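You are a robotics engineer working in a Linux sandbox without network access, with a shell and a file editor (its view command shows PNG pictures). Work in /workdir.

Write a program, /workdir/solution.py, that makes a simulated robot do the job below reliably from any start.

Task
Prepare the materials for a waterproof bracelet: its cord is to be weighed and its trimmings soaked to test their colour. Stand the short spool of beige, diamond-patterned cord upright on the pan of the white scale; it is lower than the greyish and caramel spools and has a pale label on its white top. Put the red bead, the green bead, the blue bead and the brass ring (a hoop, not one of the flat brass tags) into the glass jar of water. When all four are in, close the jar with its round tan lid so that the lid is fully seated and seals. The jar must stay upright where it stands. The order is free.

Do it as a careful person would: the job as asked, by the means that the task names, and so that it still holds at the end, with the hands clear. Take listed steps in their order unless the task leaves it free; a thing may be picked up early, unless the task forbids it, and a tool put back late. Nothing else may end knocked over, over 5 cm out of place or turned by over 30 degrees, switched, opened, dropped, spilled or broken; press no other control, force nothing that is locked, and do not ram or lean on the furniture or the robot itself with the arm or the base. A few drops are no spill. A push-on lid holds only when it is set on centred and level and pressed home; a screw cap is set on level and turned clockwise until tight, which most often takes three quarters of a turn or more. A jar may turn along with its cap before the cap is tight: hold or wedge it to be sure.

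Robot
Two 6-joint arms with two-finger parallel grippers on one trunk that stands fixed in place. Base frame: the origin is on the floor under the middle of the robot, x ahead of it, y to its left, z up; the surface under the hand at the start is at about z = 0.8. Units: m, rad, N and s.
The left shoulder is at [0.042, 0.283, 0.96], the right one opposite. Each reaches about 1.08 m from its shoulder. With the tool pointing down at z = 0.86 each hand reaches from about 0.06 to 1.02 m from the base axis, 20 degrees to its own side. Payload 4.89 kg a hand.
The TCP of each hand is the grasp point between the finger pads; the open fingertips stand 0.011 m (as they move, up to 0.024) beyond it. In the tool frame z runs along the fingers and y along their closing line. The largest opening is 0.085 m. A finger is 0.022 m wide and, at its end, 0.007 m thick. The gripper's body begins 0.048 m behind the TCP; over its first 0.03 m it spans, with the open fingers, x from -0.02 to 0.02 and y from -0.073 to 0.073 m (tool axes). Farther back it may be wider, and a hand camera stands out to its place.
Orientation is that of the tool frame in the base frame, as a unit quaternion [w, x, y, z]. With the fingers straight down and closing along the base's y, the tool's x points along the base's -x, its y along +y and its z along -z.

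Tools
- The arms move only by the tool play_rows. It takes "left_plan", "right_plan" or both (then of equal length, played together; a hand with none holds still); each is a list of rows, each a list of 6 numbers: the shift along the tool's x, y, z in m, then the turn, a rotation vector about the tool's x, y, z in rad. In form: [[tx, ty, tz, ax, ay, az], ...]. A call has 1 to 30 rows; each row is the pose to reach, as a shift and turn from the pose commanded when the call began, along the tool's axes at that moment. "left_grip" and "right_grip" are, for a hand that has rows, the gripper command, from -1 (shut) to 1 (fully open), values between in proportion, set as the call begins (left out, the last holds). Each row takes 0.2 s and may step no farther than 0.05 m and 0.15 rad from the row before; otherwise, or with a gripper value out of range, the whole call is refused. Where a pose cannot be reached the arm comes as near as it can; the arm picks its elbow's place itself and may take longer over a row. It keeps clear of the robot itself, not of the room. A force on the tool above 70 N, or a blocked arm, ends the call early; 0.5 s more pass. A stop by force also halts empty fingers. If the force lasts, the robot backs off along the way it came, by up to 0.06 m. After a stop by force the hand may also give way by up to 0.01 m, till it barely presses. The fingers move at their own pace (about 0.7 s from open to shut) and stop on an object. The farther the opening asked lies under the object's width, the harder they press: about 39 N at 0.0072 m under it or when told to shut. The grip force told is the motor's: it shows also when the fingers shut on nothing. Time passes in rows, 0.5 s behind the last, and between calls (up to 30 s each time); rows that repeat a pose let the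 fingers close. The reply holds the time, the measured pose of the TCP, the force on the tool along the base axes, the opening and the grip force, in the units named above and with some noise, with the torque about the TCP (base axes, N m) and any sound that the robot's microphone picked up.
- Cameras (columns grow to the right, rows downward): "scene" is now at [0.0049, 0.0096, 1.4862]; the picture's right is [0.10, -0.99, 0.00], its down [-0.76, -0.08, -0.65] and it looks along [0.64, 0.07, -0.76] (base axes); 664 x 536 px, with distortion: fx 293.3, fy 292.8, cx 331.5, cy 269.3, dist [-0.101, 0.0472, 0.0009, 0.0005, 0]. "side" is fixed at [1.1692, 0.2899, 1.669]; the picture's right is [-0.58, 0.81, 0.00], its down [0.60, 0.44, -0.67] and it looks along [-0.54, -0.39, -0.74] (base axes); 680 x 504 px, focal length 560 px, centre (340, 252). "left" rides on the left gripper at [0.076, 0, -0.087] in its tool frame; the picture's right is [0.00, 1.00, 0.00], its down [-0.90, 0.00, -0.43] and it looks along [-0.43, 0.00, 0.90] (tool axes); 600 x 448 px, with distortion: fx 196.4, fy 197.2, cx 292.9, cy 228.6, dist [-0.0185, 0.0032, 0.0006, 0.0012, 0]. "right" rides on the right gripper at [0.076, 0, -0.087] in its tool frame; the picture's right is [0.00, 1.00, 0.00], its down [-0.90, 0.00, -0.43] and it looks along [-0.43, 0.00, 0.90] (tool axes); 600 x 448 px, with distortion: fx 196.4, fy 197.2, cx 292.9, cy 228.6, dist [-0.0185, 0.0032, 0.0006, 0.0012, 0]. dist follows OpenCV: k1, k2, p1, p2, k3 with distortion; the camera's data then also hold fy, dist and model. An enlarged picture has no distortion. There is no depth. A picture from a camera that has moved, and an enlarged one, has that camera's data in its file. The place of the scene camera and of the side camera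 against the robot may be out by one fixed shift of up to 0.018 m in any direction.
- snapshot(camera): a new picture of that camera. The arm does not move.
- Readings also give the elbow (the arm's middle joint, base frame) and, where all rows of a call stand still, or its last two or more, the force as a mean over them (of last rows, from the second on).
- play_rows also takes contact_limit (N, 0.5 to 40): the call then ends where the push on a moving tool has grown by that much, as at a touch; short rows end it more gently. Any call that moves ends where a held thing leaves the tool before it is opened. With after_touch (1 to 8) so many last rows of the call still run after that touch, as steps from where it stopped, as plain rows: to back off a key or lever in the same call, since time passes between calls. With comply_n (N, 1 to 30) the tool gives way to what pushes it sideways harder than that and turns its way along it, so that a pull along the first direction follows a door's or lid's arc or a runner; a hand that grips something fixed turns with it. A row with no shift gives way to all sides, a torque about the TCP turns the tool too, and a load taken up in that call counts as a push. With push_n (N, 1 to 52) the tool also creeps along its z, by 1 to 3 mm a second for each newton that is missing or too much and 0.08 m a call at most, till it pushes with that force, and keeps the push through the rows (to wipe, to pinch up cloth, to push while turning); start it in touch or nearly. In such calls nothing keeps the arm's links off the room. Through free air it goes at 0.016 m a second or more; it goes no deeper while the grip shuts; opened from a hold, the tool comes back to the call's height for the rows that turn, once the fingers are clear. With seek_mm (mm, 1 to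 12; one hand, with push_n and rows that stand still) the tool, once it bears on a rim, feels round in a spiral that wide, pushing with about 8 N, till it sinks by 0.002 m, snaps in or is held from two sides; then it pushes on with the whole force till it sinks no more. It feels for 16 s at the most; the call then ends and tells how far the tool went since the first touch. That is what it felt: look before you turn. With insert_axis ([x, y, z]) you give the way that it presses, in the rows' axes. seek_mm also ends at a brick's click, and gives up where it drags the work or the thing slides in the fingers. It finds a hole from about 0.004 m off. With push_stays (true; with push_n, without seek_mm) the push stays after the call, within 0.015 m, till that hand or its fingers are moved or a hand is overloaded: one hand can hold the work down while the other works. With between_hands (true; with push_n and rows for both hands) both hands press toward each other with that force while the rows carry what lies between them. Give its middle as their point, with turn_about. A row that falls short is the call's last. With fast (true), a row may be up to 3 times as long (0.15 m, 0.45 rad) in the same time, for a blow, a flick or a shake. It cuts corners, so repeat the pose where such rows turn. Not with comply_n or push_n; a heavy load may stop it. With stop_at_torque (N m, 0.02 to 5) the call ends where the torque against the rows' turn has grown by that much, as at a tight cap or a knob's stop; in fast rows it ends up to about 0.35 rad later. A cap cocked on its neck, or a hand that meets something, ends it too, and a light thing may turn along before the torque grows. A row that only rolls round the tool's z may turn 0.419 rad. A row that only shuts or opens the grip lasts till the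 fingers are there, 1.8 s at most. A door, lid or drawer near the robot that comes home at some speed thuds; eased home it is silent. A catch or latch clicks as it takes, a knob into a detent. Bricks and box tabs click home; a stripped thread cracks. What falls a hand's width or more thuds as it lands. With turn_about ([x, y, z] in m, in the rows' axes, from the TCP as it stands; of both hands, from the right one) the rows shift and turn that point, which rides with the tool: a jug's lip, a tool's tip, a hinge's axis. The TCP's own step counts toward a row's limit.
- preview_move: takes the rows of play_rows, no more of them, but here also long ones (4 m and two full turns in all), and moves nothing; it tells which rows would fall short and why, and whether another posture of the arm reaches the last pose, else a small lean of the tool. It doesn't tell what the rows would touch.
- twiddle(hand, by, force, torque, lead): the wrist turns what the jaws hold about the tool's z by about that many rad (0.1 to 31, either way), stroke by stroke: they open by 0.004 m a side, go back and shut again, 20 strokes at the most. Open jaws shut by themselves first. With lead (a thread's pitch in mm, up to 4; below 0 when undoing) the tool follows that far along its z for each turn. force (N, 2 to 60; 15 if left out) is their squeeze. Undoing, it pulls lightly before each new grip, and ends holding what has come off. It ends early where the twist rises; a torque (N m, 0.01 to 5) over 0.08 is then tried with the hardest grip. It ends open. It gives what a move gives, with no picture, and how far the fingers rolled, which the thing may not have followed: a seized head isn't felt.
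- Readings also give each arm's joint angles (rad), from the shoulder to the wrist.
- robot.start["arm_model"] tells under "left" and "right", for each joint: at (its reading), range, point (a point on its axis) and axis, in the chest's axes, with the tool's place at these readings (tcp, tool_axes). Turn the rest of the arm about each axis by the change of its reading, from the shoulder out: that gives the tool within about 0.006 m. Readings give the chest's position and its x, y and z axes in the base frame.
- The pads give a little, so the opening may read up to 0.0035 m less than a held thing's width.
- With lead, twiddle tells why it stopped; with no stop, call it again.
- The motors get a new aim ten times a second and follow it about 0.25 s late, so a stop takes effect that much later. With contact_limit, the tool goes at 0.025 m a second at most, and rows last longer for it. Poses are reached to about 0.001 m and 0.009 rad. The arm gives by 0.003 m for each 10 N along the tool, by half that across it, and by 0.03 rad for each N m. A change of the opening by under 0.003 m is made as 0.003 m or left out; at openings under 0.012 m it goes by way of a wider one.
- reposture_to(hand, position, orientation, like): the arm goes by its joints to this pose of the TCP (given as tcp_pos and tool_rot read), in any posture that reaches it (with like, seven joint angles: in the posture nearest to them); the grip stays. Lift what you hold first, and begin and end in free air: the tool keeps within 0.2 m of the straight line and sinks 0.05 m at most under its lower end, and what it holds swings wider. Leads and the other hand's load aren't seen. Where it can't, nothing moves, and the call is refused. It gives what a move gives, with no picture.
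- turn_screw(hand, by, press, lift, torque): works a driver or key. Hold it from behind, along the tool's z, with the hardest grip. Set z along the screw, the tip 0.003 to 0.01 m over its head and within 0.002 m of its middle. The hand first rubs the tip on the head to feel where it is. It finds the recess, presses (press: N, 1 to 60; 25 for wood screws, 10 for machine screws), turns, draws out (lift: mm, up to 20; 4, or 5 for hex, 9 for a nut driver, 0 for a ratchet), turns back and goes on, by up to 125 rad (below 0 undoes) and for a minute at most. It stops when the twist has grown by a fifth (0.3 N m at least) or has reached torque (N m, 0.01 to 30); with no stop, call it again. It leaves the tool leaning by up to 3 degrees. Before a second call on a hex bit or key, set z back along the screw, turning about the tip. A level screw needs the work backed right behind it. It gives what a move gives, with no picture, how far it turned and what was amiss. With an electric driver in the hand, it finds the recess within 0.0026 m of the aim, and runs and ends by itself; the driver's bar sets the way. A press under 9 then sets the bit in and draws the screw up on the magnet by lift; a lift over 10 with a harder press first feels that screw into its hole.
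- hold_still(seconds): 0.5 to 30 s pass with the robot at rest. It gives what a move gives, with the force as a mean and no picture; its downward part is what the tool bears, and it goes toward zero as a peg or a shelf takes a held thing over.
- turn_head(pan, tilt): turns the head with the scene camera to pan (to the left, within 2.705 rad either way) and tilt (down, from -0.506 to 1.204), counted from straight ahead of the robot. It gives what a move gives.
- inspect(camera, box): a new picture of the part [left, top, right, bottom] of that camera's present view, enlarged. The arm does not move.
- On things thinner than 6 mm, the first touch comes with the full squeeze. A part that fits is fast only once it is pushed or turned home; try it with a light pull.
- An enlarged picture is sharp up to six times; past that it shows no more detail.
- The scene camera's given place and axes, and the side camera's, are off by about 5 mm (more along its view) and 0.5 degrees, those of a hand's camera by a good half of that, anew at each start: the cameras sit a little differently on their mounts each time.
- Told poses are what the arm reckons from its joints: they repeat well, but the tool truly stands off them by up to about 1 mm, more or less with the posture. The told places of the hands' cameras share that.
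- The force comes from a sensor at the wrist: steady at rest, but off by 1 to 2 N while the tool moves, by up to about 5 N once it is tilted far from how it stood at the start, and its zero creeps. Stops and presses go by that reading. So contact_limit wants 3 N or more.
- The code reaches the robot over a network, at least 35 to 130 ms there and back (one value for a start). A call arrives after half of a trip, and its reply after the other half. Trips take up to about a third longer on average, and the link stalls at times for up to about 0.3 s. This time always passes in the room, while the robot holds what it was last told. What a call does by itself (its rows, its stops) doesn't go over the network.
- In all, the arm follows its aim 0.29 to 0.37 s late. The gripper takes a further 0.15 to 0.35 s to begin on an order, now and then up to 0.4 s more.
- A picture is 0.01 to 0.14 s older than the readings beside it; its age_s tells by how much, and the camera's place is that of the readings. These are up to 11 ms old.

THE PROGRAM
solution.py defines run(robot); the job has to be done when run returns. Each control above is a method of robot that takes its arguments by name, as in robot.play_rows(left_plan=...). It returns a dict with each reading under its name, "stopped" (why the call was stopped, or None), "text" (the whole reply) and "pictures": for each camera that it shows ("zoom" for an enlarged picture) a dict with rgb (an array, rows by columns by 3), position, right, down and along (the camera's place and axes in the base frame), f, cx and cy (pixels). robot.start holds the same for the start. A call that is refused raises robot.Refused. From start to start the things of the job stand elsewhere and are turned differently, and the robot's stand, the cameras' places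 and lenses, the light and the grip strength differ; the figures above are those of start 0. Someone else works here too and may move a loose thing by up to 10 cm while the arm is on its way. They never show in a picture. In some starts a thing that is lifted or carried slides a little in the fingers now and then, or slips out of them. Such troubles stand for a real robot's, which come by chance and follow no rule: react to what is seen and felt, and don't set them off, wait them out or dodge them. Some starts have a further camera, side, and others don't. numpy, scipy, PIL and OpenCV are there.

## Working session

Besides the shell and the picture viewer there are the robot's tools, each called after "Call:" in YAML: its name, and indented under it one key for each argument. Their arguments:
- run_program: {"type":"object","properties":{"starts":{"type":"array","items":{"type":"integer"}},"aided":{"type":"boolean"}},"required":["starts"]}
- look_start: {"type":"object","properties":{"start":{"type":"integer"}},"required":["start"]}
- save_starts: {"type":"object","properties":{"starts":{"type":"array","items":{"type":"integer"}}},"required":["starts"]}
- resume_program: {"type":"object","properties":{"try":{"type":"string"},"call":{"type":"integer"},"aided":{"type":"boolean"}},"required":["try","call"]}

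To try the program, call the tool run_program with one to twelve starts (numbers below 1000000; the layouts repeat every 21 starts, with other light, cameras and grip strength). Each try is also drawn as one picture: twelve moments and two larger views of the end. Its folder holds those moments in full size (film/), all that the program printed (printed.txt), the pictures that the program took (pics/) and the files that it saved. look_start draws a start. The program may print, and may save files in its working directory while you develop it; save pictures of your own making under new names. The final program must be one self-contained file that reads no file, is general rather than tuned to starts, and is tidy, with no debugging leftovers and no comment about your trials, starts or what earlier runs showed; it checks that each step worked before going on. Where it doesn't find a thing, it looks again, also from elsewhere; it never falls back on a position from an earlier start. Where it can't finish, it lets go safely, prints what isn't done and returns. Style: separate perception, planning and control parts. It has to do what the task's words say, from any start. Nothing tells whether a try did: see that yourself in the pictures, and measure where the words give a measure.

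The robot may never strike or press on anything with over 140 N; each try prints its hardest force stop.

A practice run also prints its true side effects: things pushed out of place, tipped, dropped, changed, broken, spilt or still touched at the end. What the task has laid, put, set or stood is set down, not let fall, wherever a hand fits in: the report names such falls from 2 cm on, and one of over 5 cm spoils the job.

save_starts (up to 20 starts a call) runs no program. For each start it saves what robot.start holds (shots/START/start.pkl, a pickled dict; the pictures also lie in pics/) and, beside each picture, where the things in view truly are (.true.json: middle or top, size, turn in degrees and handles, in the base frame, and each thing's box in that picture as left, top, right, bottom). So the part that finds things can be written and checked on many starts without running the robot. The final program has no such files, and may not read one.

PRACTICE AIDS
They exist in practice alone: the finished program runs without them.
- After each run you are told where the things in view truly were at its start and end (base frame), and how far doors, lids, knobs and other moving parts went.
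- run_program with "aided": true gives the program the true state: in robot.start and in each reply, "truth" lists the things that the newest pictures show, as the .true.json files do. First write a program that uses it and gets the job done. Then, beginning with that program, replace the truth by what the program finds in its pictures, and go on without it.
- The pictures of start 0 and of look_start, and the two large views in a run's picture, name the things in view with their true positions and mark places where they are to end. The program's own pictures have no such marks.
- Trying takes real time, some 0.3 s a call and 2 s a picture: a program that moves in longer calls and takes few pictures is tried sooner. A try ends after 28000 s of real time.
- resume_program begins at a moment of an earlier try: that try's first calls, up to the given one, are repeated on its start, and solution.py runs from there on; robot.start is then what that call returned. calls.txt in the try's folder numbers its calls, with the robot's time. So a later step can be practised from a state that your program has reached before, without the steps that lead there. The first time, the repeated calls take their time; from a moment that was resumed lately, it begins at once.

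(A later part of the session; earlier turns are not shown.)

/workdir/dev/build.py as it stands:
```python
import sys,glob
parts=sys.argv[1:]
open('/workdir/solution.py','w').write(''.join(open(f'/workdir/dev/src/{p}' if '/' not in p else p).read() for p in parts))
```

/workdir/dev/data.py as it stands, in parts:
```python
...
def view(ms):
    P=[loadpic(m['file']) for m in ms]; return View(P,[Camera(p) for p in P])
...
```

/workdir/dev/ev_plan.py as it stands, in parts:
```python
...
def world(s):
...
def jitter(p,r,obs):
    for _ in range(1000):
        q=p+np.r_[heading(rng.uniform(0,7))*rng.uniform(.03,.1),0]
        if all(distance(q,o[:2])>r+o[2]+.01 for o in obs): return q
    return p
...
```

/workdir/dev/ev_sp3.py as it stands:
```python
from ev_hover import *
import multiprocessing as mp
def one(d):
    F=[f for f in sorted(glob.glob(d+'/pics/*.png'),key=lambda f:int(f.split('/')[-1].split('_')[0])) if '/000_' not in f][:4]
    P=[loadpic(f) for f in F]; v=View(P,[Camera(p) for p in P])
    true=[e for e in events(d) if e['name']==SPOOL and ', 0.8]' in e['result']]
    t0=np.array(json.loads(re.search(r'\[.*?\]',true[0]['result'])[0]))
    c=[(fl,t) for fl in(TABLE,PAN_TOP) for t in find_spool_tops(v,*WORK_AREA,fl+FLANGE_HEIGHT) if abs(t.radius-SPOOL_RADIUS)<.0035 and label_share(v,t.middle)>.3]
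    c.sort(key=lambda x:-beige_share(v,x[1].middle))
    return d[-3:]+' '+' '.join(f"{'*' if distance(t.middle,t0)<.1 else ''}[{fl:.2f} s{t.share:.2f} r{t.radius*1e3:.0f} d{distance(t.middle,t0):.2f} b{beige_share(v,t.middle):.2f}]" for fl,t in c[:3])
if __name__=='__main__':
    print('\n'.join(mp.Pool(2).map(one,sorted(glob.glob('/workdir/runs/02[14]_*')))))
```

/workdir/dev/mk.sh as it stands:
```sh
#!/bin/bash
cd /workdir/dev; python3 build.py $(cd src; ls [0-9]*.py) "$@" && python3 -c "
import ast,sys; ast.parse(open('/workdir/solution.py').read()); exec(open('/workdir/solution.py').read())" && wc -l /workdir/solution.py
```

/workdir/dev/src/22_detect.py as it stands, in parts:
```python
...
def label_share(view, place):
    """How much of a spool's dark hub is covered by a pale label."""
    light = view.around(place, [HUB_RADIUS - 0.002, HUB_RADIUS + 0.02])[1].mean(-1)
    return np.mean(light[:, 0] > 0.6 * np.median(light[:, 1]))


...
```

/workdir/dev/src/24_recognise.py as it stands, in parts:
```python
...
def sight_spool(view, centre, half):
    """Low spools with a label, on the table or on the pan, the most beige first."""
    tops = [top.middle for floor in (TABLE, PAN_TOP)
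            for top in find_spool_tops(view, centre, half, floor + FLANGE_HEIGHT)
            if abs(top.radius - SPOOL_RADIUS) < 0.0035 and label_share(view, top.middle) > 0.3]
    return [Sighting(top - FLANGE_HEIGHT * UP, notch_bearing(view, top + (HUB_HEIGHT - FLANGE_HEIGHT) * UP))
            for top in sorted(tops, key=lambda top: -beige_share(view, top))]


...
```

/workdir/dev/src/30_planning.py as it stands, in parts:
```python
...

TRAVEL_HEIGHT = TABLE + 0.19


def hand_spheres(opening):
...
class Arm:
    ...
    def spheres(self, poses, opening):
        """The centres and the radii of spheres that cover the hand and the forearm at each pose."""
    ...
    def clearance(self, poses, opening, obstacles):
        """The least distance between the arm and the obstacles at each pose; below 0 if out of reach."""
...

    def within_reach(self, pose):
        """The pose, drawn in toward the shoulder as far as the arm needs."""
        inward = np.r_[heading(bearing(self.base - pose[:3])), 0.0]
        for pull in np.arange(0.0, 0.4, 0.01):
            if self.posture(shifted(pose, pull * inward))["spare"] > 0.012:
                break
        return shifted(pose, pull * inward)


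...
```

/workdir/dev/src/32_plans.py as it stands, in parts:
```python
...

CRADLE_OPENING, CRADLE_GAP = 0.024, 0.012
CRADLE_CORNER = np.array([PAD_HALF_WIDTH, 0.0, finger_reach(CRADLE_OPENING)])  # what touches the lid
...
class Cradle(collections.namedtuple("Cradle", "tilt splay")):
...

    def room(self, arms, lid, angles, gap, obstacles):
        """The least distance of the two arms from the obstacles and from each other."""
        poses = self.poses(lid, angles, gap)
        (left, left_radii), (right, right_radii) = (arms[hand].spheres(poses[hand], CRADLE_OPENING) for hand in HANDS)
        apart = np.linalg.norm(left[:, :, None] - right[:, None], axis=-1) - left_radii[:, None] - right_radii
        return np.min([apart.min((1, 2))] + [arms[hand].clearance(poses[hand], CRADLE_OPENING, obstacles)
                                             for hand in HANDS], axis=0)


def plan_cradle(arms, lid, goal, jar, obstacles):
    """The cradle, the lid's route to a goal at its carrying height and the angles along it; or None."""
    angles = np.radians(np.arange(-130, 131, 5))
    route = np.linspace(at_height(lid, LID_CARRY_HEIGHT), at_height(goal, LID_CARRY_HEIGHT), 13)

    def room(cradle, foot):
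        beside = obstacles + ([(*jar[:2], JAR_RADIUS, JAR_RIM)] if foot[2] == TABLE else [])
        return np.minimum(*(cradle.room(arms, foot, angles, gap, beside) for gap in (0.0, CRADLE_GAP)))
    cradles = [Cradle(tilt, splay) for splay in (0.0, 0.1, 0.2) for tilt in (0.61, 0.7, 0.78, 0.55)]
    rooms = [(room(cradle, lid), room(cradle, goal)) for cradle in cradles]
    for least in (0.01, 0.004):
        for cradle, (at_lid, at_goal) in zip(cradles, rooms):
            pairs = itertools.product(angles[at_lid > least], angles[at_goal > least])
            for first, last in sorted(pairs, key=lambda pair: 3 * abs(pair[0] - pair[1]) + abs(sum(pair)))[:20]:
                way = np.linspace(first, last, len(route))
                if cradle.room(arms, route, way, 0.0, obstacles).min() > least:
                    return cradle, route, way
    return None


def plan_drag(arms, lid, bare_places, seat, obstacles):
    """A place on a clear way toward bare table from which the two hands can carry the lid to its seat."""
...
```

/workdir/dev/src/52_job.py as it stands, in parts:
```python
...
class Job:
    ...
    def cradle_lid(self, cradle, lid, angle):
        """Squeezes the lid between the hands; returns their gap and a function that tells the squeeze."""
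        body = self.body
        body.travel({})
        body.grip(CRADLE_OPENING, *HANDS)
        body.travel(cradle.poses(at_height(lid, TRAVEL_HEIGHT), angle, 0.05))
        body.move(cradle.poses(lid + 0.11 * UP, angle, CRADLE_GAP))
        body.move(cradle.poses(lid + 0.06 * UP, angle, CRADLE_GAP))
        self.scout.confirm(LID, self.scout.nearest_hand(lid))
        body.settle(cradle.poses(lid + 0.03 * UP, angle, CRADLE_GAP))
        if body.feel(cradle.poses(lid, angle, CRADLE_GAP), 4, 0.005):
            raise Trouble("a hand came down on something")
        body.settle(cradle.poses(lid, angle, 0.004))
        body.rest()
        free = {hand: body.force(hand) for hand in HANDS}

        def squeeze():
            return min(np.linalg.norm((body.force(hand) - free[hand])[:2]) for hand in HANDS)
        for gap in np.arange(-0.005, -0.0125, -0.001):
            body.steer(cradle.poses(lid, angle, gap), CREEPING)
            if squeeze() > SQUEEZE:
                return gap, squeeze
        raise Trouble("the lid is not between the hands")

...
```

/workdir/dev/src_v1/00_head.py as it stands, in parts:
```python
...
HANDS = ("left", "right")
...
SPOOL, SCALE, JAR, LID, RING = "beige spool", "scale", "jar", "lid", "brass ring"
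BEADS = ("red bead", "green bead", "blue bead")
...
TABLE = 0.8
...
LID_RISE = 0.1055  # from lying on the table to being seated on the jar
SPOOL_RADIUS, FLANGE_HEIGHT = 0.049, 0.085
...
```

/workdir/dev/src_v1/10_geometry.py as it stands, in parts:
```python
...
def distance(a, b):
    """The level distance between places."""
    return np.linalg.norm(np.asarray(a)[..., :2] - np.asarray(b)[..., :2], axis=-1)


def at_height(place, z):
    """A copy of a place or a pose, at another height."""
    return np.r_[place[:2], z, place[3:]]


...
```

```bash
cd /workdir/dev && python3 - <<'E'
def rep(p,a,b):
    s=open(p).read(); assert s.count(a)==1,(p,a,s.count(a)); open(p,'w').write(s.replace(a,b))
rep('src/24_recognise.py','''    """Low spools with a label, on the table or on the pan, the most beige first."""
''','''    """Low spools with a label, on the table or on the pan, the most beige first; from near they must fit well."""
    slack, agreeing = (0.002, 0.6) if distance(view.position, centre) < 0.4 else (0.0035, 0.0)
''')
rep('src/24_recognise.py','''            if abs(top.radius - SPOOL_RADIUS) < 0.0035 and label_share(view, top.middle) > 0.3]
''','''            if abs(top.radius - SPOOL_RADIUS) < slack and top.share > agreeing and label_share(view, top.middle) > 0.3]
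''')
rep('src/30_planning.py','''    def within_reach(self, pose):''','''    def room_beside(self, poses, opening, other, other_poses):
        """The least distance from the other arm at each pair of poses, with a wide berth round its upper arm."""
        (own, own_radii), (others, radii) = self.spheres(poses, opening), other.spheres(other_poses, opening)
        posture = other.posture(other_poses)
        upper = np.linspace(other.base, posture["elbow"], 6, axis=1) - other.offset * posture["outside"][:, None]
        others, radii = np.concatenate([others, upper], 1), np.r_[radii, np.full(6, UPPER_ARM_BERTH)]
        return (np.linalg.norm(own[:, :, None] - others[:, None], axis=-1) - own_radii[:, None] - radii).min((1, 2))

    def within_reach(self, pose):''')
rep('src/30_planning.py','''TRAVEL_HEIGHT = TABLE + 0.19
''','''TRAVEL_HEIGHT = TABLE + 0.19
UPPER_ARM_BERTH = 0.145
''')
rep('src/32_plans.py','''    def room(self, arms, lid, angles, gap, obstacles):
        """The least distance of the two arms from the obstacles and from each other."""
        poses = self.poses(lid, angles, gap)
        (left, left_radii), (right, right_radii) = (arms[hand].spheres(poses[hand], CRADLE_OPENING) for hand in HANDS)
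        apart = np.linalg.norm(left[:, :, None] - right[:, None], axis=-1) - left_radii[:, None] - right_radii
        return np.min([apart.min((1, 2))] + [arms[hand].clearance(poses[hand], CRADLE_OPENING, obstacles)
                                             for hand in HANDS], axis=0)
''','''    def apart(self, arms, lid, angles, gap):
        """The least distance of the two arms from each other."""
        poses = self.poses(lid, angles, gap)
        return np.minimum(*(arms[hand].room_beside(poses[hand], CRADLE_OPENING, arms[other], poses[other])
                            for hand, other in itertools.permutations(HANDS)))

    def room(self, arms, lid, angles, gap, obstacles):
        """The least distance of the two arms from the obstacles and from each other."""
        poses = self.poses(lid, angles, gap)
        return np.min([self.apart(arms, lid, angles, gap)]
                      + [arms[hand].clearance(poses[hand], CRADLE_OPENING, obstacles) for hand in HANDS], axis=0)
''')
rep('src/32_plans.py','''        return np.minimum(*(cradle.room(arms, foot, angles, gap, beside) for gap in (0.0, CRADLE_GAP)))
''','''        return np.min([cradle.room(arms, foot, angles, gap, beside) for gap in (0.0, CRADLE_GAP)]
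                      + [cradle.apart(arms, at_height(foot, TRAVEL_HEIGHT), angles, CRADLE_WIDE)], axis=0)
''')
rep('src/32_plans.py','CRADLE_OPENING, CRADLE_GAP = 0.024, 0.012','CRADLE_OPENING, CRADLE_GAP, CRADLE_WIDE = 0.024, 0.012, 0.05')
rep('src/52_job.py','angle, 0.05))','angle, CRADLE_WIDE))')
E
cat data.py | head -20; cat > ev_plan5.py <<'E'
from ev_plan import *
import multiprocessing as mp
def one(s):
    arms,P,fix,yaw=world(s); J=P[JAR]; seat=at_height(J,TABLE+LID_RISE); out=f'{s:2d} '
    fix=fix+[(*P['pan'][:2],.049,.931)]
    bare=[P[n] for n in(RING,*BEADS)]
    for k in range(4):
        lid=P['lid'] if k==0 else jitter(P['lid'],.05,fix+[(*J[:2],.05,.914)])
        t=time.time(); p=plan_cradle(arms,lid,seat,J,fix); tag=''
        if not p:
            try: q=plan_drag(arms,lid,bare,seat,fix); tag=f'drag{distance(q,lid)*100:.0f} '; p=plan_cradle(arms,q,seat,J,fix)
            except Trouble: out+='| NONE '; continue
        out+=f"| {tag}{p[0].tilt},{p[0].splay} {np.degrees(p[2][[0,-1]]).round().astype(int)} {time.time()-t:.1f}s "
    return out
if __name__=='__main__': print('\n'.join(mp.Pool(2).map(one,range(21))))
E
python3 ev_plan5.py
```

```text
import sys,glob,pickle,time,os
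sys.path.insert(0,'/workdir/dev')
from common import loadpic,load
exec(''.join(open(f).read() for f in sorted(glob.glob('/workdir/dev/src/[0-4]*.py'))))
RUNS=[f'/workdir/runs/015_start{s}' for s in range(11)]+[f'/workdir/runs/016_start{s}' for s in range(11,21)]
SP='beige diamond cord spool'; JAR='glass storage jar'; RING='brass lead ring'
def shots(d):
    M=pickle.load(open(d+'/meta.pkl','rb')); F=[f for f in sorted(glob.glob(d+'/pics/*.png')) if '/000_' not in f]
    for m,f in zip(M,F): m['file']=f
    return M
def tp(m,n):
    t=m['truth'][n]; return np.array(t.get('centre',t.get('top')))
def view(ms):
    P=[loadpic(m['file']) for m in ms]; return View(P,[Camera(p) for p in P])
def errs(L,t,k=3): return [tuple(int(v) for v in np.round((p[:2]-t[:2])*1000)) for p in L[:k]]
def cview(m,X):
    sh,tu=X[m['cam']][:2]; p=loadpic(m['file']); c=Camera(p); A=tool_axes(m['pose'])
    return View([p],[c.moved(turns(A@tu),A@sh,c.position)])
def mounts(M):
    X={}
 0 | 0.61,0.0 [0 0] 1.0s | 0.61,0.0 [0 0] 1.0s | 0.61,0.0 [0 0] 1.0s | 0.61,0.0 [0 0] 1.0s 
 1 | 0.61,0.0 [0 0] 1.0s | 0.61,0.0 [0 0] 0.9s | 0.61,0.0 [0 0] 0.9s | 0.61,0.0 [0 0] 0.9s 
 2 | 0.61,0.0 [-50 -50] 0.9s | 0.61,0.0 [-35 -35] 1.0s | 0.61,0.0 [-30 -30] 1.0s | 0.61,0.0 [-30 -30] 1.0s 
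 3 | 0.61,0.0 [0 0] 1.0s | 0.61,0.0 [0 0] 1.0s | 0.61,0.0 [0 0] 1.0s | 0.61,0.0 [0 0] 1.0s 
 4 | 0.61,0.0 [0 0] 1.0s | 0.61,0.0 [0 0] 0.9s | 0.61,0.0 [0 0] 0.9s | 0.61,0.0 [0 0] 0.9s 
 5 | 0.61,0.0 [35 35] 0.9s | 0.55,0.1 [30 30] 1.0s | 0.61,0.0 [20 20] 1.0s | 0.55,0.0 [-65 -55] 1.2s 
 6 | 0.61,0.0 [0 0] 1.0s | 0.61,0.0 [0 0] 0.9s | 0.55,0.1 [-75 -70] 1.2s | 0.61,0.0 [0 0] 0.9s 
 7 | 0.61,0.0 [0 0] 1.0s | 0.61,0.0 [0 0] 1.0s | 0.55,0.0 [5 5] 1.0s | 0.61,0.0 [0 0] 1.0s 
 8 | 0.61,0.0 [75 75] 0.9s | 0.61,0.0 [5 5] 0.9s | 0.61,0.0 [-55 -50] 0.9s | 0.61,0.0 [25 25] 0.9s 
 9 | 0.61,0.0 [0 0] 0.9s | 0.61,0.0 [0 0] 0.9s | 0.61,0.0 [0 0] 0.9s | 0.55,0.1 [-75 -65] 1.2s 
10 | 0.61,0.0 [0 0] 0.9s | 0.61,0.0 [0 0] 0.9s | 0.61,0.0 [0 0] 0.9s | 0.61,0.0 [0 0] 0.9s 
11 | 0.61,0.0 [0 0] 0.9s | 0.61,0.0 [0 0] 0.9s | 0.61,0.0 [0 0] 0.9s | 0.61,0.0 [-25 -25] 0.9s 
12 | 0.61,0.0 [-5 -5] 0.9s | 0.61,0.0 [-5 -5] 1.0s | 0.61,0.0 [-5 -5] 1.0s | 0.61,0.0 [-5 -5] 1.0s 
13 | 0.61,0.0 [0 0] 1.0s | 0.61,0.1 [-10 -10] 0.9s | 0.61,0.0 [0 0] 0.9s | 0.61,0.0 [0 0] 1.0s 
14 | 0.61,0.2 [55 55] 1.3s | 0.61,0.0 [65 70] 1.0s | 0.61,0.0 [15 15] 1.0s | 0.61,0.0 [60 70] 1.0s 
15 | 0.61,0.0 [0 0] 1.0s | 0.61,0.0 [0 0] 1.0s | 0.61,0.0 [0 0] 1.0s | 0.61,0.0 [0 0] 1.0s 
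16 | 0.61,0.0 [0 0] 1.0s | 0.61,0.0 [0 0] 0.9s | 0.61,0.0 [-15 -15] 0.9s | 0.61,0.0 [0 0] 0.9s 
17 | 0.61,0.0 [0 0] 1.0s | 0.61,0.0 [15 15] 1.0s | 0.61,0.0 [0 0] 1.0s | 0.61,0.0 [0 0] 1.0s 
18 | 0.61,0.0 [0 0] 0.9s | 0.61,0.0 [-10 -10] 0.9s | 0.61,0.0 [-15 -15] 0.9s | 0.61,0.0 [-5 -5] 0.9s 
19 | 0.61,0.0 [30 30] 0.9s | 0.61,0.0 [20 20] 0.9s | 0.61,0.0 [25 25] 0.9s | 0.61,0.0 [0 0] 0.9s 
20 | 0.61,0.0 [0 0] 0.9s | 0.61,0.0 [0 0] 0.9s | 0.61,0.0 [0 0] 0.9s | 0.61,0.0 [0 0] 0.9s 
```

```bash
cd /workdir/dev; cat > ev_plan6.py <<'E'
from ev_plan import *
import ev_plan, data, multiprocessing as mp, sys, inspect
src=open('src/32_plans.py').read()
def variant(splays):
    g=dict(vars(data)); exec(src.replace('for splay in (0.0, 0.1, 0.2)',f'for splay in {splays}'),g); return g
V=[variant('(0.0,)'),variant('(0.0,0.1)'),variant('(0.0,0.1,0.2)')]
def one(s):
    ev_plan.rng=np.random.default_rng(s)
    arms,P,fix,yaw=world(s); out=f'{s:2d} '
    fix=fix+[(*P['pan'][:2],.049,.931)]
    bare=[P[n] for n in(RING,*BEADS)]
    for k in range(9):
        J=P[JAR] if k<5 else jitter(P[JAR],.05,fix+[(*P['lid'][:2],.05,.825)]); seat=at_height(J,TABLE+LID_RISE)
        lid=P['lid'] if k==0 or k>=5 else jitter(P['lid'],.05,fix+[(*J[:2],.05,.914)])
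        tag=''
        for g in V:
            if g['plan_cradle'](arms,lid,seat,J,fix): tag+='.'; break
            try: q=g['plan_drag'](arms,lid,bare,seat,fix); tag+='d'; break
            except g['Trouble']: tag+='X'
        out+=('|| ' if k==5 else '')+f'{tag:4s}'
    return out
if __name__=='__main__': print('\n'.join(mp.Pool(2).map(one,range(21))))
E
time python3 ev_plan6.py
```

```text
 0 .   .   .   .   .   || .   .   .   .   
 1 .   .   .   .   .   || .   .   .   .   
 2 .   .   .   .   .   || .   XX. .   .   
 3 .   .   .   .   .   || .   .   .   .   
 4 .   d   .   .   .   || .   .   .   .   
 5 .   .   .   .   .   || .   .   .   .   
 6 .   .   .   .   .   || .   .   .   .   
 7 .   .   .   .   .   || .   .   .   .   
 8 .   .   .   .   XXX || .   .   .   .   
 9 .   .   .   .   .   || .   .   .   .   
10 .   .   .   .   .   || .   .   .   .   
11 .   .   .   .   .   || .   .   .   .   
12 .   .   .   .   .   || XXX XX. X.  .   
13 .   .   d   .   .   || .   .   .   .   
14 d   .   .   .   .   || .   XX. .   .   
15 .   .   .   .   .   || .   .   .   .   
16 .   .   .   .   .   || .   .   .   .   
17 .   .   .   .   .   || .   .   .   .   
18 .   .   .   .   .   || .   .   .   .   
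19 .   .   .   .   .   || .   .   .   .   
20 .   .   .   .   d   || .   .   .   .   
real	1m3.288s
user	1m20.762s
sys	0m17.602s
```

```bash
cd /workdir/dev; ./mk.sh /workdir/dev/trace.py; python3 ev_sp3.py >/dev/null; echo ok
```

```text
1474 /workdir/solution.py
ok
```

Call:
run_program:
  starts: [119,140,117]

```text
start 119: the program ran to its end; ended at 590 s after 320 calls; force stops 0; side effects: none; picture: runs/025_start119/film.png
truly, at the start (base frame, m): beige diamond cord spool middle [0.867, 0.055, 0.843], turned 14.0 degrees; scale pan top [0.828, -0.325, 0.844], turned -90.0 degrees; red bead middle [0.38, 0.066, 0.808], turned 134.0 degrees; glass storage jar middle [0.571, -0.091, 0.857], turned 104.0 degrees; green bead middle [0.45, 0.21, 0.808], turned -127.0 degrees; blue bead middle [0.512, 0.221, 0.808], turned 67.0 degrees; brass lead ring middle [0.676, -0.179, 0.802], turned 39.0 degrees; pink camouflage cord spool middle [0.728, 0.168, 0.859], turned -63.0 degrees; white cord spool middle [0.747, 0.316, 0.856], turned -90.0 degrees; lid middle [0.55, -0.23, 0.813], turned -90.0 degrees; pink camouflage cord end middle [0.784, 0.172, 0.804]; scale's ON key middle [0.713, -0.335, 0.838], slid to -0.0 (shut 0.0, open 0.004); scale's ZERO key middle [0.713, -0.363, 0.838], slid to -0.0 (shut 0.0, open 0.004)
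truly, at the end (base frame, m): beige diamond cord spool middle [0.83, -0.324, 0.887], turned 14.0 degrees; scale pan top [0.828, -0.325, 0.844], turned -90.0 degrees; red bead middle [0.592, -0.083, 0.815], turned -106.0 degrees; glass storage jar middle [0.571, -0.091, 0.857], turned 104.0 degrees; green bead middle [0.585, -0.063, 0.813], turned -134.0 degrees; blue bead middle [0.551, -0.064, 0.815], turned -1.0 degrees; brass lead ring middle [0.571, -0.092, 0.807], turned 34.0 degrees; sealer's switch middle [0.732, -0.604, 0.858], slid to 0.0 (shut 0.0, open 0.016); sealer's wire guard middle [0.797, -0.575, 0.882], turned to -0.0 degrees (shut 0.0, open 105.0); scale's gram and metre key middle [0.713, -0.391, 0.838], slid to -0.0 (shut 0.0, open 0.004)
truly, parts that move: scale's ON key slides from 0 (shut) to 4 (open) mm: -0 at the start, -0 to -0 on the way, -0 at the end; scale's ZERO key slides from 0 (shut) to 4 (open) mm: -0 at the start, -0 to -0 on the way, -0 at the end; sealer's switch slides from 0 (shut) to 16 (open) mm: 0 at the start, 0 to 0 on the way, 0 at the end; sealer's wire guard turns from 0 (shut) to 105 (open) degrees: -0 at the start, -0 to -0 on the way, -0 at the end; scale's gram and metre key slides from 0 (shut) to 4 (open) mm: -0 at the start, -0 to -0 on the way, -0 at the end; scale pan slides from -2 (shut) to 8 (open) mm: -0 at the start, -0 to 0.6 on the way, 0.4 at the end; jig's thumb screw turns from 0 (shut) to 90 (open) degrees: 0 at the start, 0 to 0 on the way, 0 at the end; jig's sliding post slides from 0 (shut) to 80 (open) mm: 0 at the start, 0 to 0 on the way, 0 at the end
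jar closed: the lid is not between the hands
jar closed: the lid slipped out of the hands
All done.

start 140: the program ran to its end; ended at 771 s after 391 calls; force stops 0; side effects: none; picture: runs/025_start140/film.png
truly, at the start (base frame, m): beige diamond cord spool middle [0.867, 0.055, 0.843], turned 14.0 degrees; scale pan top [0.828, -0.325, 0.844], turned -90.0 degrees; red bead middle [0.38, 0.066, 0.808], turned 134.0 degrees; glass storage jar middle [0.571, -0.091, 0.857], turned 104.0 degrees; green bead middle [0.45, 0.21, 0.808], turned -127.0 degrees; blue bead middle [0.512, 0.221, 0.808], turned 67.0 degrees; brass lead ring middle [0.676, -0.179, 0.802], turned 39.0 degrees; lid middle [0.55, -0.23, 0.813], turned -90.0 degrees; scale's ON key middle [0.713, -0.335, 0.838], slid to -0.0 (shut 0.0, open 0.004)
truly, at the end (base frame, m): beige diamond cord spool middle [0.829, -0.326, 0.887], turned 15.0 degrees; scale pan top [0.828, -0.325, 0.844], turned -90.0 degrees; red bead middle [0.597, -0.08, 0.813], turned 94.0 degrees; glass storage jar middle [0.572, -0.091, 0.857], turned 104.0 degrees; green bead middle [0.583, -0.062, 0.813], turned -119.0 degrees; blue bead middle [0.554, -0.07, 0.815], turned 41.0 degrees; brass lead ring middle [0.571, -0.093, 0.807], turned 33.0 degrees; sealer's switch middle [0.732, -0.604, 0.858], slid to 0.0 (shut 0.0, open 0.016); sealer's wire guard middle [0.797, -0.575, 0.882], turned to -0.0 degrees (shut 0.0, open 105.0); scale's gram and metre key middle [0.713, -0.391, 0.838], slid to -0.0 (shut 0.0, open 0.004)
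truly, parts that move: scale's ON key slides from 0 (shut) to 4 (open) mm: -0 at the start, -0 to -0 on the way, -0 at the end; sealer's switch slides from 0 (shut) to 16 (open) mm: 0 at the start, 0 to 0 on the way, 0 at the end; sealer's wire guard turns from 0 (shut) to 105 (open) degrees: -0 at the start, -0 to -0 on the way, -0 at the end; scale's gram and metre key slides from 0 (shut) to 4 (open) mm: -0 at the start, -0 to -0 on the way, -0 at the end; scale's ZERO key slides from 0 (shut) to 4 (open) mm: -0 at the start, -0 to -0 on the way, -0 at the end; scale pan slides from -2 (shut) to 8 (open) mm: -0 at the start, -0 to 0.5 on the way, 0.4 at the end; jig's thumb screw turns from 0 (shut) to 90 (open) degrees: 0 at the start, 0 to 0 on the way, 0 at the end; jig's sliding post slides from 0 (shut) to 80 (open) mm: 0 at the start, 0 to 0 on the way, 0 at the end
All done.

start 117: the program ran to its end; ended at 572 s after 343 calls; force stops 0; side effects: none; picture: runs/025_start117/film.png
truly, at the start (base frame, m): beige diamond cord spool middle [0.971, 0.259, 0.843], turned -81.0 degrees; scale pan top [0.929, -0.175, 0.844], turned -90.0 degrees; red bead middle [0.785, 0.107, 0.808], turned 51.0 degrees; glass storage jar middle [0.896, 0.137, 0.857], turned 91.0 degrees; green bead middle [0.768, 0.488, 0.808], turned -50.0 degrees; blue bead middle [0.611, 0.185, 0.808], turned 159.0 degrees; brass lead ring middle [0.511, 0.093, 0.802], turned -53.0 degrees; lid middle [0.65, -0.08, 0.813], turned -90.0 degrees
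truly, at the end (base frame, m): beige diamond cord spool middle [0.927, -0.176, 0.887], turned -55.0 degrees; scale pan top [0.928, -0.175, 0.844], turned -90.0 degrees; red bead middle [0.867, 0.118, 0.815], turned -89.0 degrees; glass storage jar middle [0.896, 0.137, 0.857], turned 91.0 degrees; green bead middle [0.879, 0.168, 0.815], turned 51.0 degrees; blue bead middle [0.877, 0.138, 0.815], turned 93.0 degrees; brass lead ring middle [0.903, 0.166, 0.807], turned 70.0 degrees
truly, parts that move: scale's ON key slides from 0 (shut) to 4 (open) mm: -0 at the start, -0 to -0 on the way, -0 at the end; scale's ZERO key slides from 0 (shut) to 4 (open) mm: -0 at the start, -0 to -0 on the way, -0 at the end; scale's gram and metre key slides from 0 (shut) to 4 (open) mm: -0 at the start, -0 to -0 on the way, -0 at the end; scale pan slides from -2 (shut) to 8 (open) mm: -0 at the start, -0 to 0.4 on the way, 0.4 at the end; sealer's wire guard turns from 0 (shut) to 105 (open) degrees: -0 at the start, -0 to -0 on the way, -0 at the end; sealer's switch slides from 0 (shut) to 16 (open) mm: 0 at the start, 0 to 0 on the way, 0 at the end; jig's thumb screw turns from 0 (shut) to 90 (open) degrees: 0 at the start, 0 to 0 on the way, 0 at the end; jig's sliding post slides from 0 (shut) to 80 (open) mm: 0 at the start, 0 to 0 on the way, 0 at the end
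spool on the scale: no arm can bring the spool to the pan
spool on the scale: no arm can bring the spool to the pan
spool on the scale: no arm can bring the spool to the pan
spool on the scale: no arm can bring the spool to the pan
spool on the scale: no arm can bring the spool to the pan
brass ring in the jar: stopped in row 15 (left hand): the held thing left the tool; the commanded pose is now the measured one
brass ring in the jar: stopped in row 9 (left hand): the held thing left the tool; the commanded pose is now the measured one
brass ring in the jar: stopped in row 20 (right hand): the held thing left the tool; the commanded pose is now the measured one
spool on the scale: stopped in row 8 (left hand): the held thing left the tool; the commanded pose is now the measured one
spool on the scale: the pinch does not sit on the spool
spool on the scale: the pinch does not sit on the spool
All done.
```

```bash
cd /workdir/runs; awk '/>> close_jar/{c++} c>=1' 025_start119/log.txt | grep -v "picture\|spot(" | cut -c1-235 | grep -A14 ">> cradle_lid\|cradle_lid.*->" | head -75 | sed 's/stops so far.*| //'
```

```text
>> cradle_lid((0.5500, 0.2000), [0.5494, -0.2301, 0.8], 0.8727)
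      #193 t=362.2 play  l21:[0.5013,0.4698,1.1461,0.0,0.002,-0.006] F[0.5,-0.3,0.5] w0.0255 
      #194 t=363.9 play  l5:[0.482,0.5802,1.1708,0.0,0.0,-0.004] F[1.0,0.5,0.2] w0.0255 
      #195 t=366.1 play left_grip=-0.44 right_grip=-0.44 l5:[0.4822,0.58,1.1707,0.0,0.0,-0.004] F[0.9,0.2,0.3] w0.0255 r5:[0.481,-0.5809,1.1696,0.006,0.004,0.0] F[0.1,-0.2,0.3] w0.0245 
      #196 t=371.0 play  l21:[0.4591,0.1473,1.082,-2.101,0.2782,-0.1462] F[0.9,-0.2,1.1] w0.0255 r21:[0.5642,-0.4331,1.0821,-0.514,-0.1957,0.2508] F[-0.3,-0.8,-0.3] w0.0245 
      #197 t=374.9 play  l16:[0.4416,-0.1709,1.016,-3.6391,0.4844,-0.2568] F[1.3,-0.5,0.4] w0.0255 r16:[0.6257,-0.3251,1.0187,-0.9013,-0.3427,0.4314] F[-0.3,-0.7,-0.5] w0.0245 
      #198 t=376.6 play  l5:[0.4769,-0.1909,0.9384,-3.6457,0.4767,-0.2692] F[1.6,-0.6,1.2] w0.0255 r5:[0.6011,-0.2946,0.9389,-0.9013,-0.3445,0.4322] F[0.1,-0.5,0.1] w0.0245 
      #199 t=378.0 play  l3:[0.4763,-0.1912,0.8892,-3.6416,0.4881,-0.2585] F[1.2,-0.6,1.4] w0.0255 r3:[0.6007,-0.2957,0.889,-0.8985,-0.3378,0.4283] F[-0.1,-0.4,0.4] w0.0245 
      #201 t=379.8 play  l5:[0.4767,-0.1902,0.8592,-3.6371,0.4845,-0.2646] F[1.3,-1.4,1.1] w0.0255 r5:[0.6015,-0.2947,0.859,-0.8994,-0.3477,0.4311] F[0.0,-0.5,0.1] w0.0245 
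      #202 t=382.3 play contact_limit=4.00 l9:[0.4769,-0.1901,0.8289,-3.6371,0.4845,-0.2646] F[0.9,-1.5,1.0] w0.0255 r9:[0.6016,-0.2945,0.8293,-0.8985,-0.3458,0.4297] F[0.0,-0.4,0.0] w0.0245 
      #203 t=383.4 play  l2:[0.4831,-0.1948,0.8286,-3.6371,0.4845,-0.2646] F[1.2,-0.2,0.8] w0.0255 r2:[0.5962,-0.2893,0.8283,-0.8985,-0.3458,0.4297] F[0.1,-0.5,-0.7] w0.0245 
      #204 t=384.3 play  l1:[0.4835,-0.1937,0.8289,-3.6366,0.4766,-0.2624] F[1.1,-0.6,0.7] w0.0255 r1:[0.5961,-0.2881,0.8293,-0.8976,-0.3377,0.4278] F[0.1,-0.3,-0.1] w0.0245 
      #205 t=385.4 hold seconds=0.50 l0:[0.4834,-0.1938,0.8289,-3.6366,0.4766,-0.2624] F[1.3,-0.8,0.9] w0.0255 r0:[0.5962,-0.2882,0.8293,-0.8976,-0.3377,0.4278] F[0.0,-0.2,0.0] w0.0245 
      #206 t=388.0 play  l6:[0.4898,-0.1961,0.8285,-3.6386,0.477,-0.2526] F[-4.5,7.1,0.6] w0.0245 r6:[0.5925,-0.2833,0.8292,-0.8929,-0.3369,0.4262] F[5.7,-7.9,-0.5] w0.0248 
      #207 t=389.1 play  l2:[0.49,-0.1962,0.8284,-3.6381,0.4747,-0.2518] F[-5.9,7.9,0.7] w0.0245 r2:[0.5927,-0.2834,0.8303,-0.8929,-0.3325,0.4263] F[6.4,-8.9,-0.4] w0.0248 
--
   cradle_lid((0.5500, 0.2000), [0.5494, -0.2301, 0.8], 0.8727) -> (-0.0080, function)
      #210 t=393.0 play  l5:[0.4907,-0.1963,0.8373,-3.6381,0.472,-0.247] F[-9.1,11.5,-0.9] w0.0248 r5:[0.5927,-0.2832,0.8406,-0.892,-0.3288,0.4242] F[9.6,-12.3,0.0] w0.0248 
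      #211 t=395.9 play  l11:[0.4911,-0.1964,0.971,-3.6356,0.4706,-0.2438] F[-11.8,13.3,-0.9] w0.0248 r11:[0.5921,-0.2834,0.9746,-0.8967,-0.3261,0.4242] F[12.4,-14.5,0.3] w0.0252 
      #212 t=399.1 play  l12:[0.5098,-0.0633,0.972,-3.5506,0.4906,-0.2051] F[-13.2,11.2,0.2] w0.0248 r12:[0.6181,-0.1417,0.9747,-0.8114,-0.3579,0.3872] F[14.0,-13.3,-0.3] w0.0248 
      #213 t=400.6 play  l4:[0.5101,-0.0636,0.9495,-3.5506,0.491,-0.2031] F[-11.4,10.8,-0.2] w0.0248 r4:[0.6184,-0.1416,0.9526,-0.8122,-0.3618,0.3935] F[13.2,-12.4,0.3] w0.0252 
>> centre_lid([0.5712, -0.0913, 0.9055])
      #214 t=402.3 play  l5:[0.514,-0.0552,0.9513,-3.5506,0.4933,-0.2015] F[-12.4,10.5,0.1] w0.0248 r5:[0.6222,-0.1334,0.9515,-0.8122,-0.36,0.3928] F[13.2,-12.4,0.0] w0.0255 
      #215 t=403.2 play  l1:[0.5149,-0.056,0.9515,-3.5506,0.4933,-0.2015] F[-12.4,11.1,0.0] w0.0248 r1:[0.6232,-0.1337,0.9509,-0.8122,-0.36,0.3928] F[13.4,-12.5,0.1] w0.0255 
      #216 t=404.1 play  l1:[0.514,-0.0564,0.9512,-3.5486,0.4932,-0.203] F[-12.8,11.2,0.1] w0.0248 r1:[0.6221,-0.1343,0.9515,-0.8122,-0.3591,0.3946] F[13.9,-12.7,-0.5] w0.0255 
   centre_lid([0.5712, -0.0913, 0.9055]) -> None
      #217 t=406.0 play contact_limit=5.00 l9:[0.5138,-0.0563,0.9418,-3.5486,0.4936,-0.201] F[-0.3,0.8,1.0] w0.0231 r9:[0.6231,-0.1348,0.9425,-0.8122,-0.3565,0.3957] F[1.7,-1.7,-0.6] w0.0252 stopped in row 7 (right hand): the force on 
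      #218 t=407.9 play  l6:[0.5006,-0.0508,0.9426,-3.551,0.4971,-0.2045] F[1.6,-1.2,0.5] w0.0231 r6:[0.6329,-0.1458,0.9432,-0.8122,-0.3583,0.3965] F[-0.5,-0.3,-0.2] w0.0245 
      #219 t=409.3 play  l3:[0.5001,-0.0505,0.9897,-3.5486,0.4894,-0.2023] F[0.7,-0.8,0.1] w0.0231 r3:[0.6324,-0.1456,0.9899,-0.8122,-0.3557,0.3976] F[-0.1,-0.5,-0.3] w0.0245 
      #220 t=414.2 play  l21:[0.4874,0.3236,1.0974,-1.4397,0.2016,-0.0834] F[1.0,-0.4,0.8] w0.0227 r21:[0.5423,-0.4034,1.0972,-0.3356,-0.1472,0.1631] F[0.1,-0.3,0.0] w0.0245 
      #221 t=417.9 play  l15:[0.4782,0.5796,1.1712,0.002,-0.004,-0.0] F[0.6,0.1,-0.1] w0.0227 r15:[0.4808,-0.5796,1.1709,0.002,0.0,-0.006] F[0.3,-0.1,0.6] w0.0245 
--
>> cradle_lid((0.5500, 0.2000), [0.5739, -0.0859, 0.9055], 0.9599)
      #234 t=440.9 play  r18:[0.4823,-0.5806,1.1707,0.006,-0.002,-0.0] F[0.4,-0.2,0.4] w0.0 
      #235 t=443.1 play left_grip=-0.44 right_grip=-0.44 l5:[0.4782,0.5796,1.1712,-0.0,-0.004,0.0] F[0.8,0.5,-0.2] w0.0227 r5:[0.4823,-0.5805,1.1707,0.006,-0.002,-0.002] F[0.3,-0.1,0.0] w0.0241 
      #236 t=448.0 play  l21:[0.4696,0.213,1.0808,-2.1073,0.3009,-0.1269] F[0.6,-0.2,0.4] w0.0227 r21:[0.5868,-0.3386,1.0808,-0.4791,-0.2304,0.2342] F[-0.5,-0.7,-0.5] w0.0241 
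      #237 t=451.7 play  l15:[0.4636,-0.0375,1.0191,-3.5519,0.5068,-0.2192] F[1.7,-0.6,0.4] w0.0227 r15:[0.6574,-0.1738,1.0193,-0.8092,-0.3808,0.3966] F[-0.2,-0.4,0.2] w0.0241 
      #238 t=453.0 play  l3:[0.4978,-0.0529,1.0439,-3.5539,0.5046,-0.2193] F[1.1,-0.8,0.5] w0.0227 r3:[0.6318,-0.1459,1.0449,-0.8185,-0.3756,0.4014] F[0.3,-0.2,-0.4] w0.0241 
      #239 t=454.3 play  l3:[0.497,-0.0526,0.9948,-3.5519,0.5068,-0.2192] F[0.7,-0.9,0.7] w0.0227 r3:[0.6307,-0.1456,0.9944,-0.8073,-0.3805,0.3982] F[0.0,0.1,0.1] w0.0241 
      #241 t=456.1 play  l5:[0.4977,-0.0532,0.964,-3.5519,0.5068,-0.2192] F[1.3,-0.8,1.4] w0.0227 r5:[0.6313,-0.1463,0.9641,-0.8073,-0.3805,0.3982] F[0.1,0.0,-0.2] w0.0241 
      #242 t=457.1 play  l1:[0.4982,-0.0521,0.9649,-3.5494,0.4955,-0.2245] F[1.2,-1.3,0.5] w0.0227 r1:[0.6311,-0.1464,0.9641,-0.8166,-0.3762,0.4012] F[0.1,-0.2,0.1] w0.0241 
      #243 t=459.6 play contact_limit=4.00 l9:[0.498,-0.0528,0.9346,-3.5494,0.4955,-0.2245] F[1.3,-0.6,0.8] w0.0227 r9:[0.6309,-0.1457,0.9347,-0.8185,-0.3774,0.4021] F[0.2,-0.1,0.0] w0.0241 
      #244 t=460.7 play  l2:[0.5052,-0.0556,0.9349,-3.5519,0.5058,-0.2149] F[0.9,-0.8,0.5] w0.0227 r2:[0.6255,-0.1402,0.9347,-0.8092,-0.3782,0.3977] F[0.3,-0.7,-0.5] w0.0241 
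      #245 t=461.6 play  l1:[0.5051,-0.0556,0.9347,-3.5519,0.5053,-0.2169] F[0.5,-0.8,0.0] w0.0227 r1:[0.6255,-0.1402,0.9346,-0.8092,-0.3782,0.3977] F[0.2,-0.5,-0.7] w0.0241 
      #246 t=462.7 hold seconds=0.50 l0:[0.5051,-0.0556,0.9347,-3.5519,0.5053,-0.2169] F[0.7,-0.7,0.3] w0.0227 r0:[0.6255,-0.1402,0.9346,-0.8073,-0.3805,0.3982] F[0.2,-0.4,-0.6] w0.0241 
      #247 t=464.6 play  l6:[0.5118,-0.059,0.9334,-3.5535,0.5031,-0.2147] F[-4.4,2.7,0.7] w0.0227 r6:[0.621,-0.1356,0.9339,-0.8065,-0.3768,0.3962] F[5.4,-4.5,-0.9] w0.0241 
      #248 t=465.8 play  l2:[0.5127,-0.0592,0.9334,-3.5535,0.4993,-0.2139] F[-5.9,4.2,0.3] w0.0234 r2:[0.6208,-0.1355,0.9343,-0.8084,-0.3753,0.3939] F[7.0,-4.8,-0.6] w0.0245 
--
>> cradle_lid((0.5500, 0.2000), [0.5754, -0.0851, 0.9055], 0.9599)
      #272 t=507.4 play  r18:[0.4817,-0.5803,1.1705,0.004,0.0,0.0] F[0.1,0.1,0.4] w0.0 
      #273 t=509.5 play left_grip=-0.44 right_grip=-0.44 l5:[0.4803,0.5794,1.1707,-0.004,0.0,0.006] F[1.2,-0.1,-0.1] w0.0234 r5:[0.4818,-0.5802,1.1705,0.004,0.0,0.0] F[-0.1,0.1,0.6] w0.0241 
      #274 t=514.4 play  l21:[0.4716,0.2135,1.0814,-2.1046,0.2975,-0.1241] F[1.6,-0.2,0.8] w0.0234 r21:[0.5869,-0.3381,1.0806,-0.4806,-0.2193,0.2357] F[0.0,0.2,0.0] w0.0241 
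      #275 t=518.1 play  l15:[0.4653,-0.0368,1.0199,-3.5494,0.5029,-0.2177] F[1.3,0.1,-0.5] w0.0234 r15:[0.6592,-0.1728,1.0184,-0.8139,-0.3834,0.3946] F[-0.3,-0.5,-0.2] w0.0241 
      #276 t=519.4 play  l3:[0.4999,-0.0523,1.0445,-3.558,0.4997,-0.2215] F[1.2,-1.0,0.5] w0.0234 r3:[0.6322,-0.1453,1.0443,-0.8111,-0.3698,0.4012] F[-0.2,-0.3,-0.8] w0.0241 
      #277 t=520.7 play  l3:[0.4986,-0.0522,0.9948,-3.5478,0.5131,-0.2194] F[1.3,-1.0,1.0] w0.0234 r3:[0.6319,-0.1454,0.9948,-0.8101,-0.3795,0.4052] F[-0.2,0.0,0.2] w0.0241 
      #279 t=522.6 play  l5:[0.4999,-0.0519,0.9644,-3.5559,0.5019,-0.2214] F[2.1,-1.1,1.3] w0.0234 r5:[0.6329,-0.1454,0.9645,-0.8139,-0.379,0.3949] F[-0.2,0.1,-0.1] w0.0241 
      #280 t=523.5 play  l1:[0.4998,-0.0519,0.9643,-3.5474,0.5032,-0.2172] F[1.9,-1.3,0.6] w0.0234 r1:[0.6328,-0.1454,0.9645,-0.8046,-0.3833,0.392] F[0.1,-0.2,-0.3] w0.0241 
      #281 t=526.0 play contact_limit=4.00 l9:[0.4997,-0.0515,0.934,-3.5474,0.5032,-0.2172] F[1.4,-1.2,0.4] w0.0234 r9:[0.633,-0.1455,0.9341,-0.8046,-0.3833,0.392] F[0.0,0.3,-0.1] w0.0241 
      #282 t=527.1 play  l2:[0.5068,-0.0553,0.9343,-3.5559,0.5005,-0.219] F[0.9,-0.7,0.0] w0.0234 r2:[0.6267,-0.1399,0.9347,-0.8101,-0.3785,0.4026] F[-0.1,-0.1,-0.1] w0.0241 
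      #283 t=528.0 play  l1:[0.5067,-0.0554,0.9343,-3.5478,0.5116,-0.2171] F[1.1,-0.9,0.3] w0.0234 r1:[0.6271,-0.1387,0.9346,-0.8139,-0.3782,0.3968] F[-0.1,-0.4,-0.1] w0.0241 
      #284 t=529.1 hold seconds=0.50 l0:[0.5067,-0.0554,0.9343,-3.5478,0.5116,-0.2171] F[1.4,-1.0,-0.1] w0.0234 r0:[0.6272,-0.1387,0.9347,-0.8139,-0.3782,0.3968] F[0.0,-0.3,-0.1] w0.0241 
      #285 t=531.0 play  l6:[0.513,-0.0573,0.9341,-3.5494,0.5056,-0.2141] F[-5.2,3.3,0.3] w0.0241 r6:[0.6228,-0.1344,0.9352,-0.8131,-0.3752,0.393] F[5.8,-4.6,-0.6] w0.0245 
      #286 t=532.1 play  l2:[0.5139,-0.0575,0.9343,-3.5474,0.5064,-0.2117] F[-6.6,5.1,0.5] w0.0245 r2:[0.6232,-0.1336,0.9358,-0.8103,-0.3738,0.3915] F[7.5,-6.5,0.1] w0.0245 
--
   cradle_lid((0.5500, 0.2000), [0.5754, -0.0851, 0.9055], 0.9599) -> (-0.0090, function)
      #290 t=537.2 play  l5:[0.515,-0.0574,0.9425,-3.5449,0.4987,-0.2094] F[-12.6,11.2,-1.2] w0.0252 r5:[0.6229,-0.1338,0.9463,-0.8122,-0.3679,0.3895] F[14.1,-12.1,0.2] w0.0248 
      #291 t=538.8 play  l4:[0.5179,-0.0605,0.9733,-3.5519,0.5059,-0.2232] F[-0.6,-0.1,-0.3] w0.0241 r4:[0.6183,-0.1296,0.9728,-0.8111,-0.3775,0.3935] F[1.1,-1.1,-0.2] w0.0241 stopped in row 4 (left hand): the held thing left the tool;
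      #292 t=540.7 play  l6:[0.5044,-0.0547,0.9735,-3.5498,0.5081,-0.2231] F[1.8,-0.7,0.1] w0.0234 r6:[0.6288,-0.1404,0.9727,-0.8139,-0.379,0.3949] F[-0.7,0.3,-0.4] w0.0241 
      #293 t=541.8 play  l2:[0.5036,-0.0546,0.9897,-3.5503,0.5105,-0.2238] F[1.7,-1.0,-0.3] w0.0234 r2:[0.6287,-0.1404,0.9903,-0.8139,-0.3782,0.3968] F[-0.4,-0.2,-0.5] w0.0241 
      #294 t=546.7 play  l21:[0.4915,0.3226,1.0976,-1.4469,0.2028,-0.0882] F[1.1,-0.3,-0.1] w0.0234 r21:[0.541,-0.4013,1.0973,-0.3253,-0.1539,0.1633] F[0.4,0.3,0.0] w0.0241 
      #295 t=550.5 play  l15:[0.4829,0.5801,1.1717,-0.0,-0.002,0.004] F[1.0,-0.1,0.1] w0.0234 r15:[0.4812,-0.5804,1.1707,0.0,0.004,-0.004] F[0.3,0.2,0.2] w0.0241 
!! carry_lid: the lid slipped out of the hands
!! take_lid_off: the lid slipped out of the hands
!! close_jar: the lid slipped out of the hands
>> lid_is_home()
```

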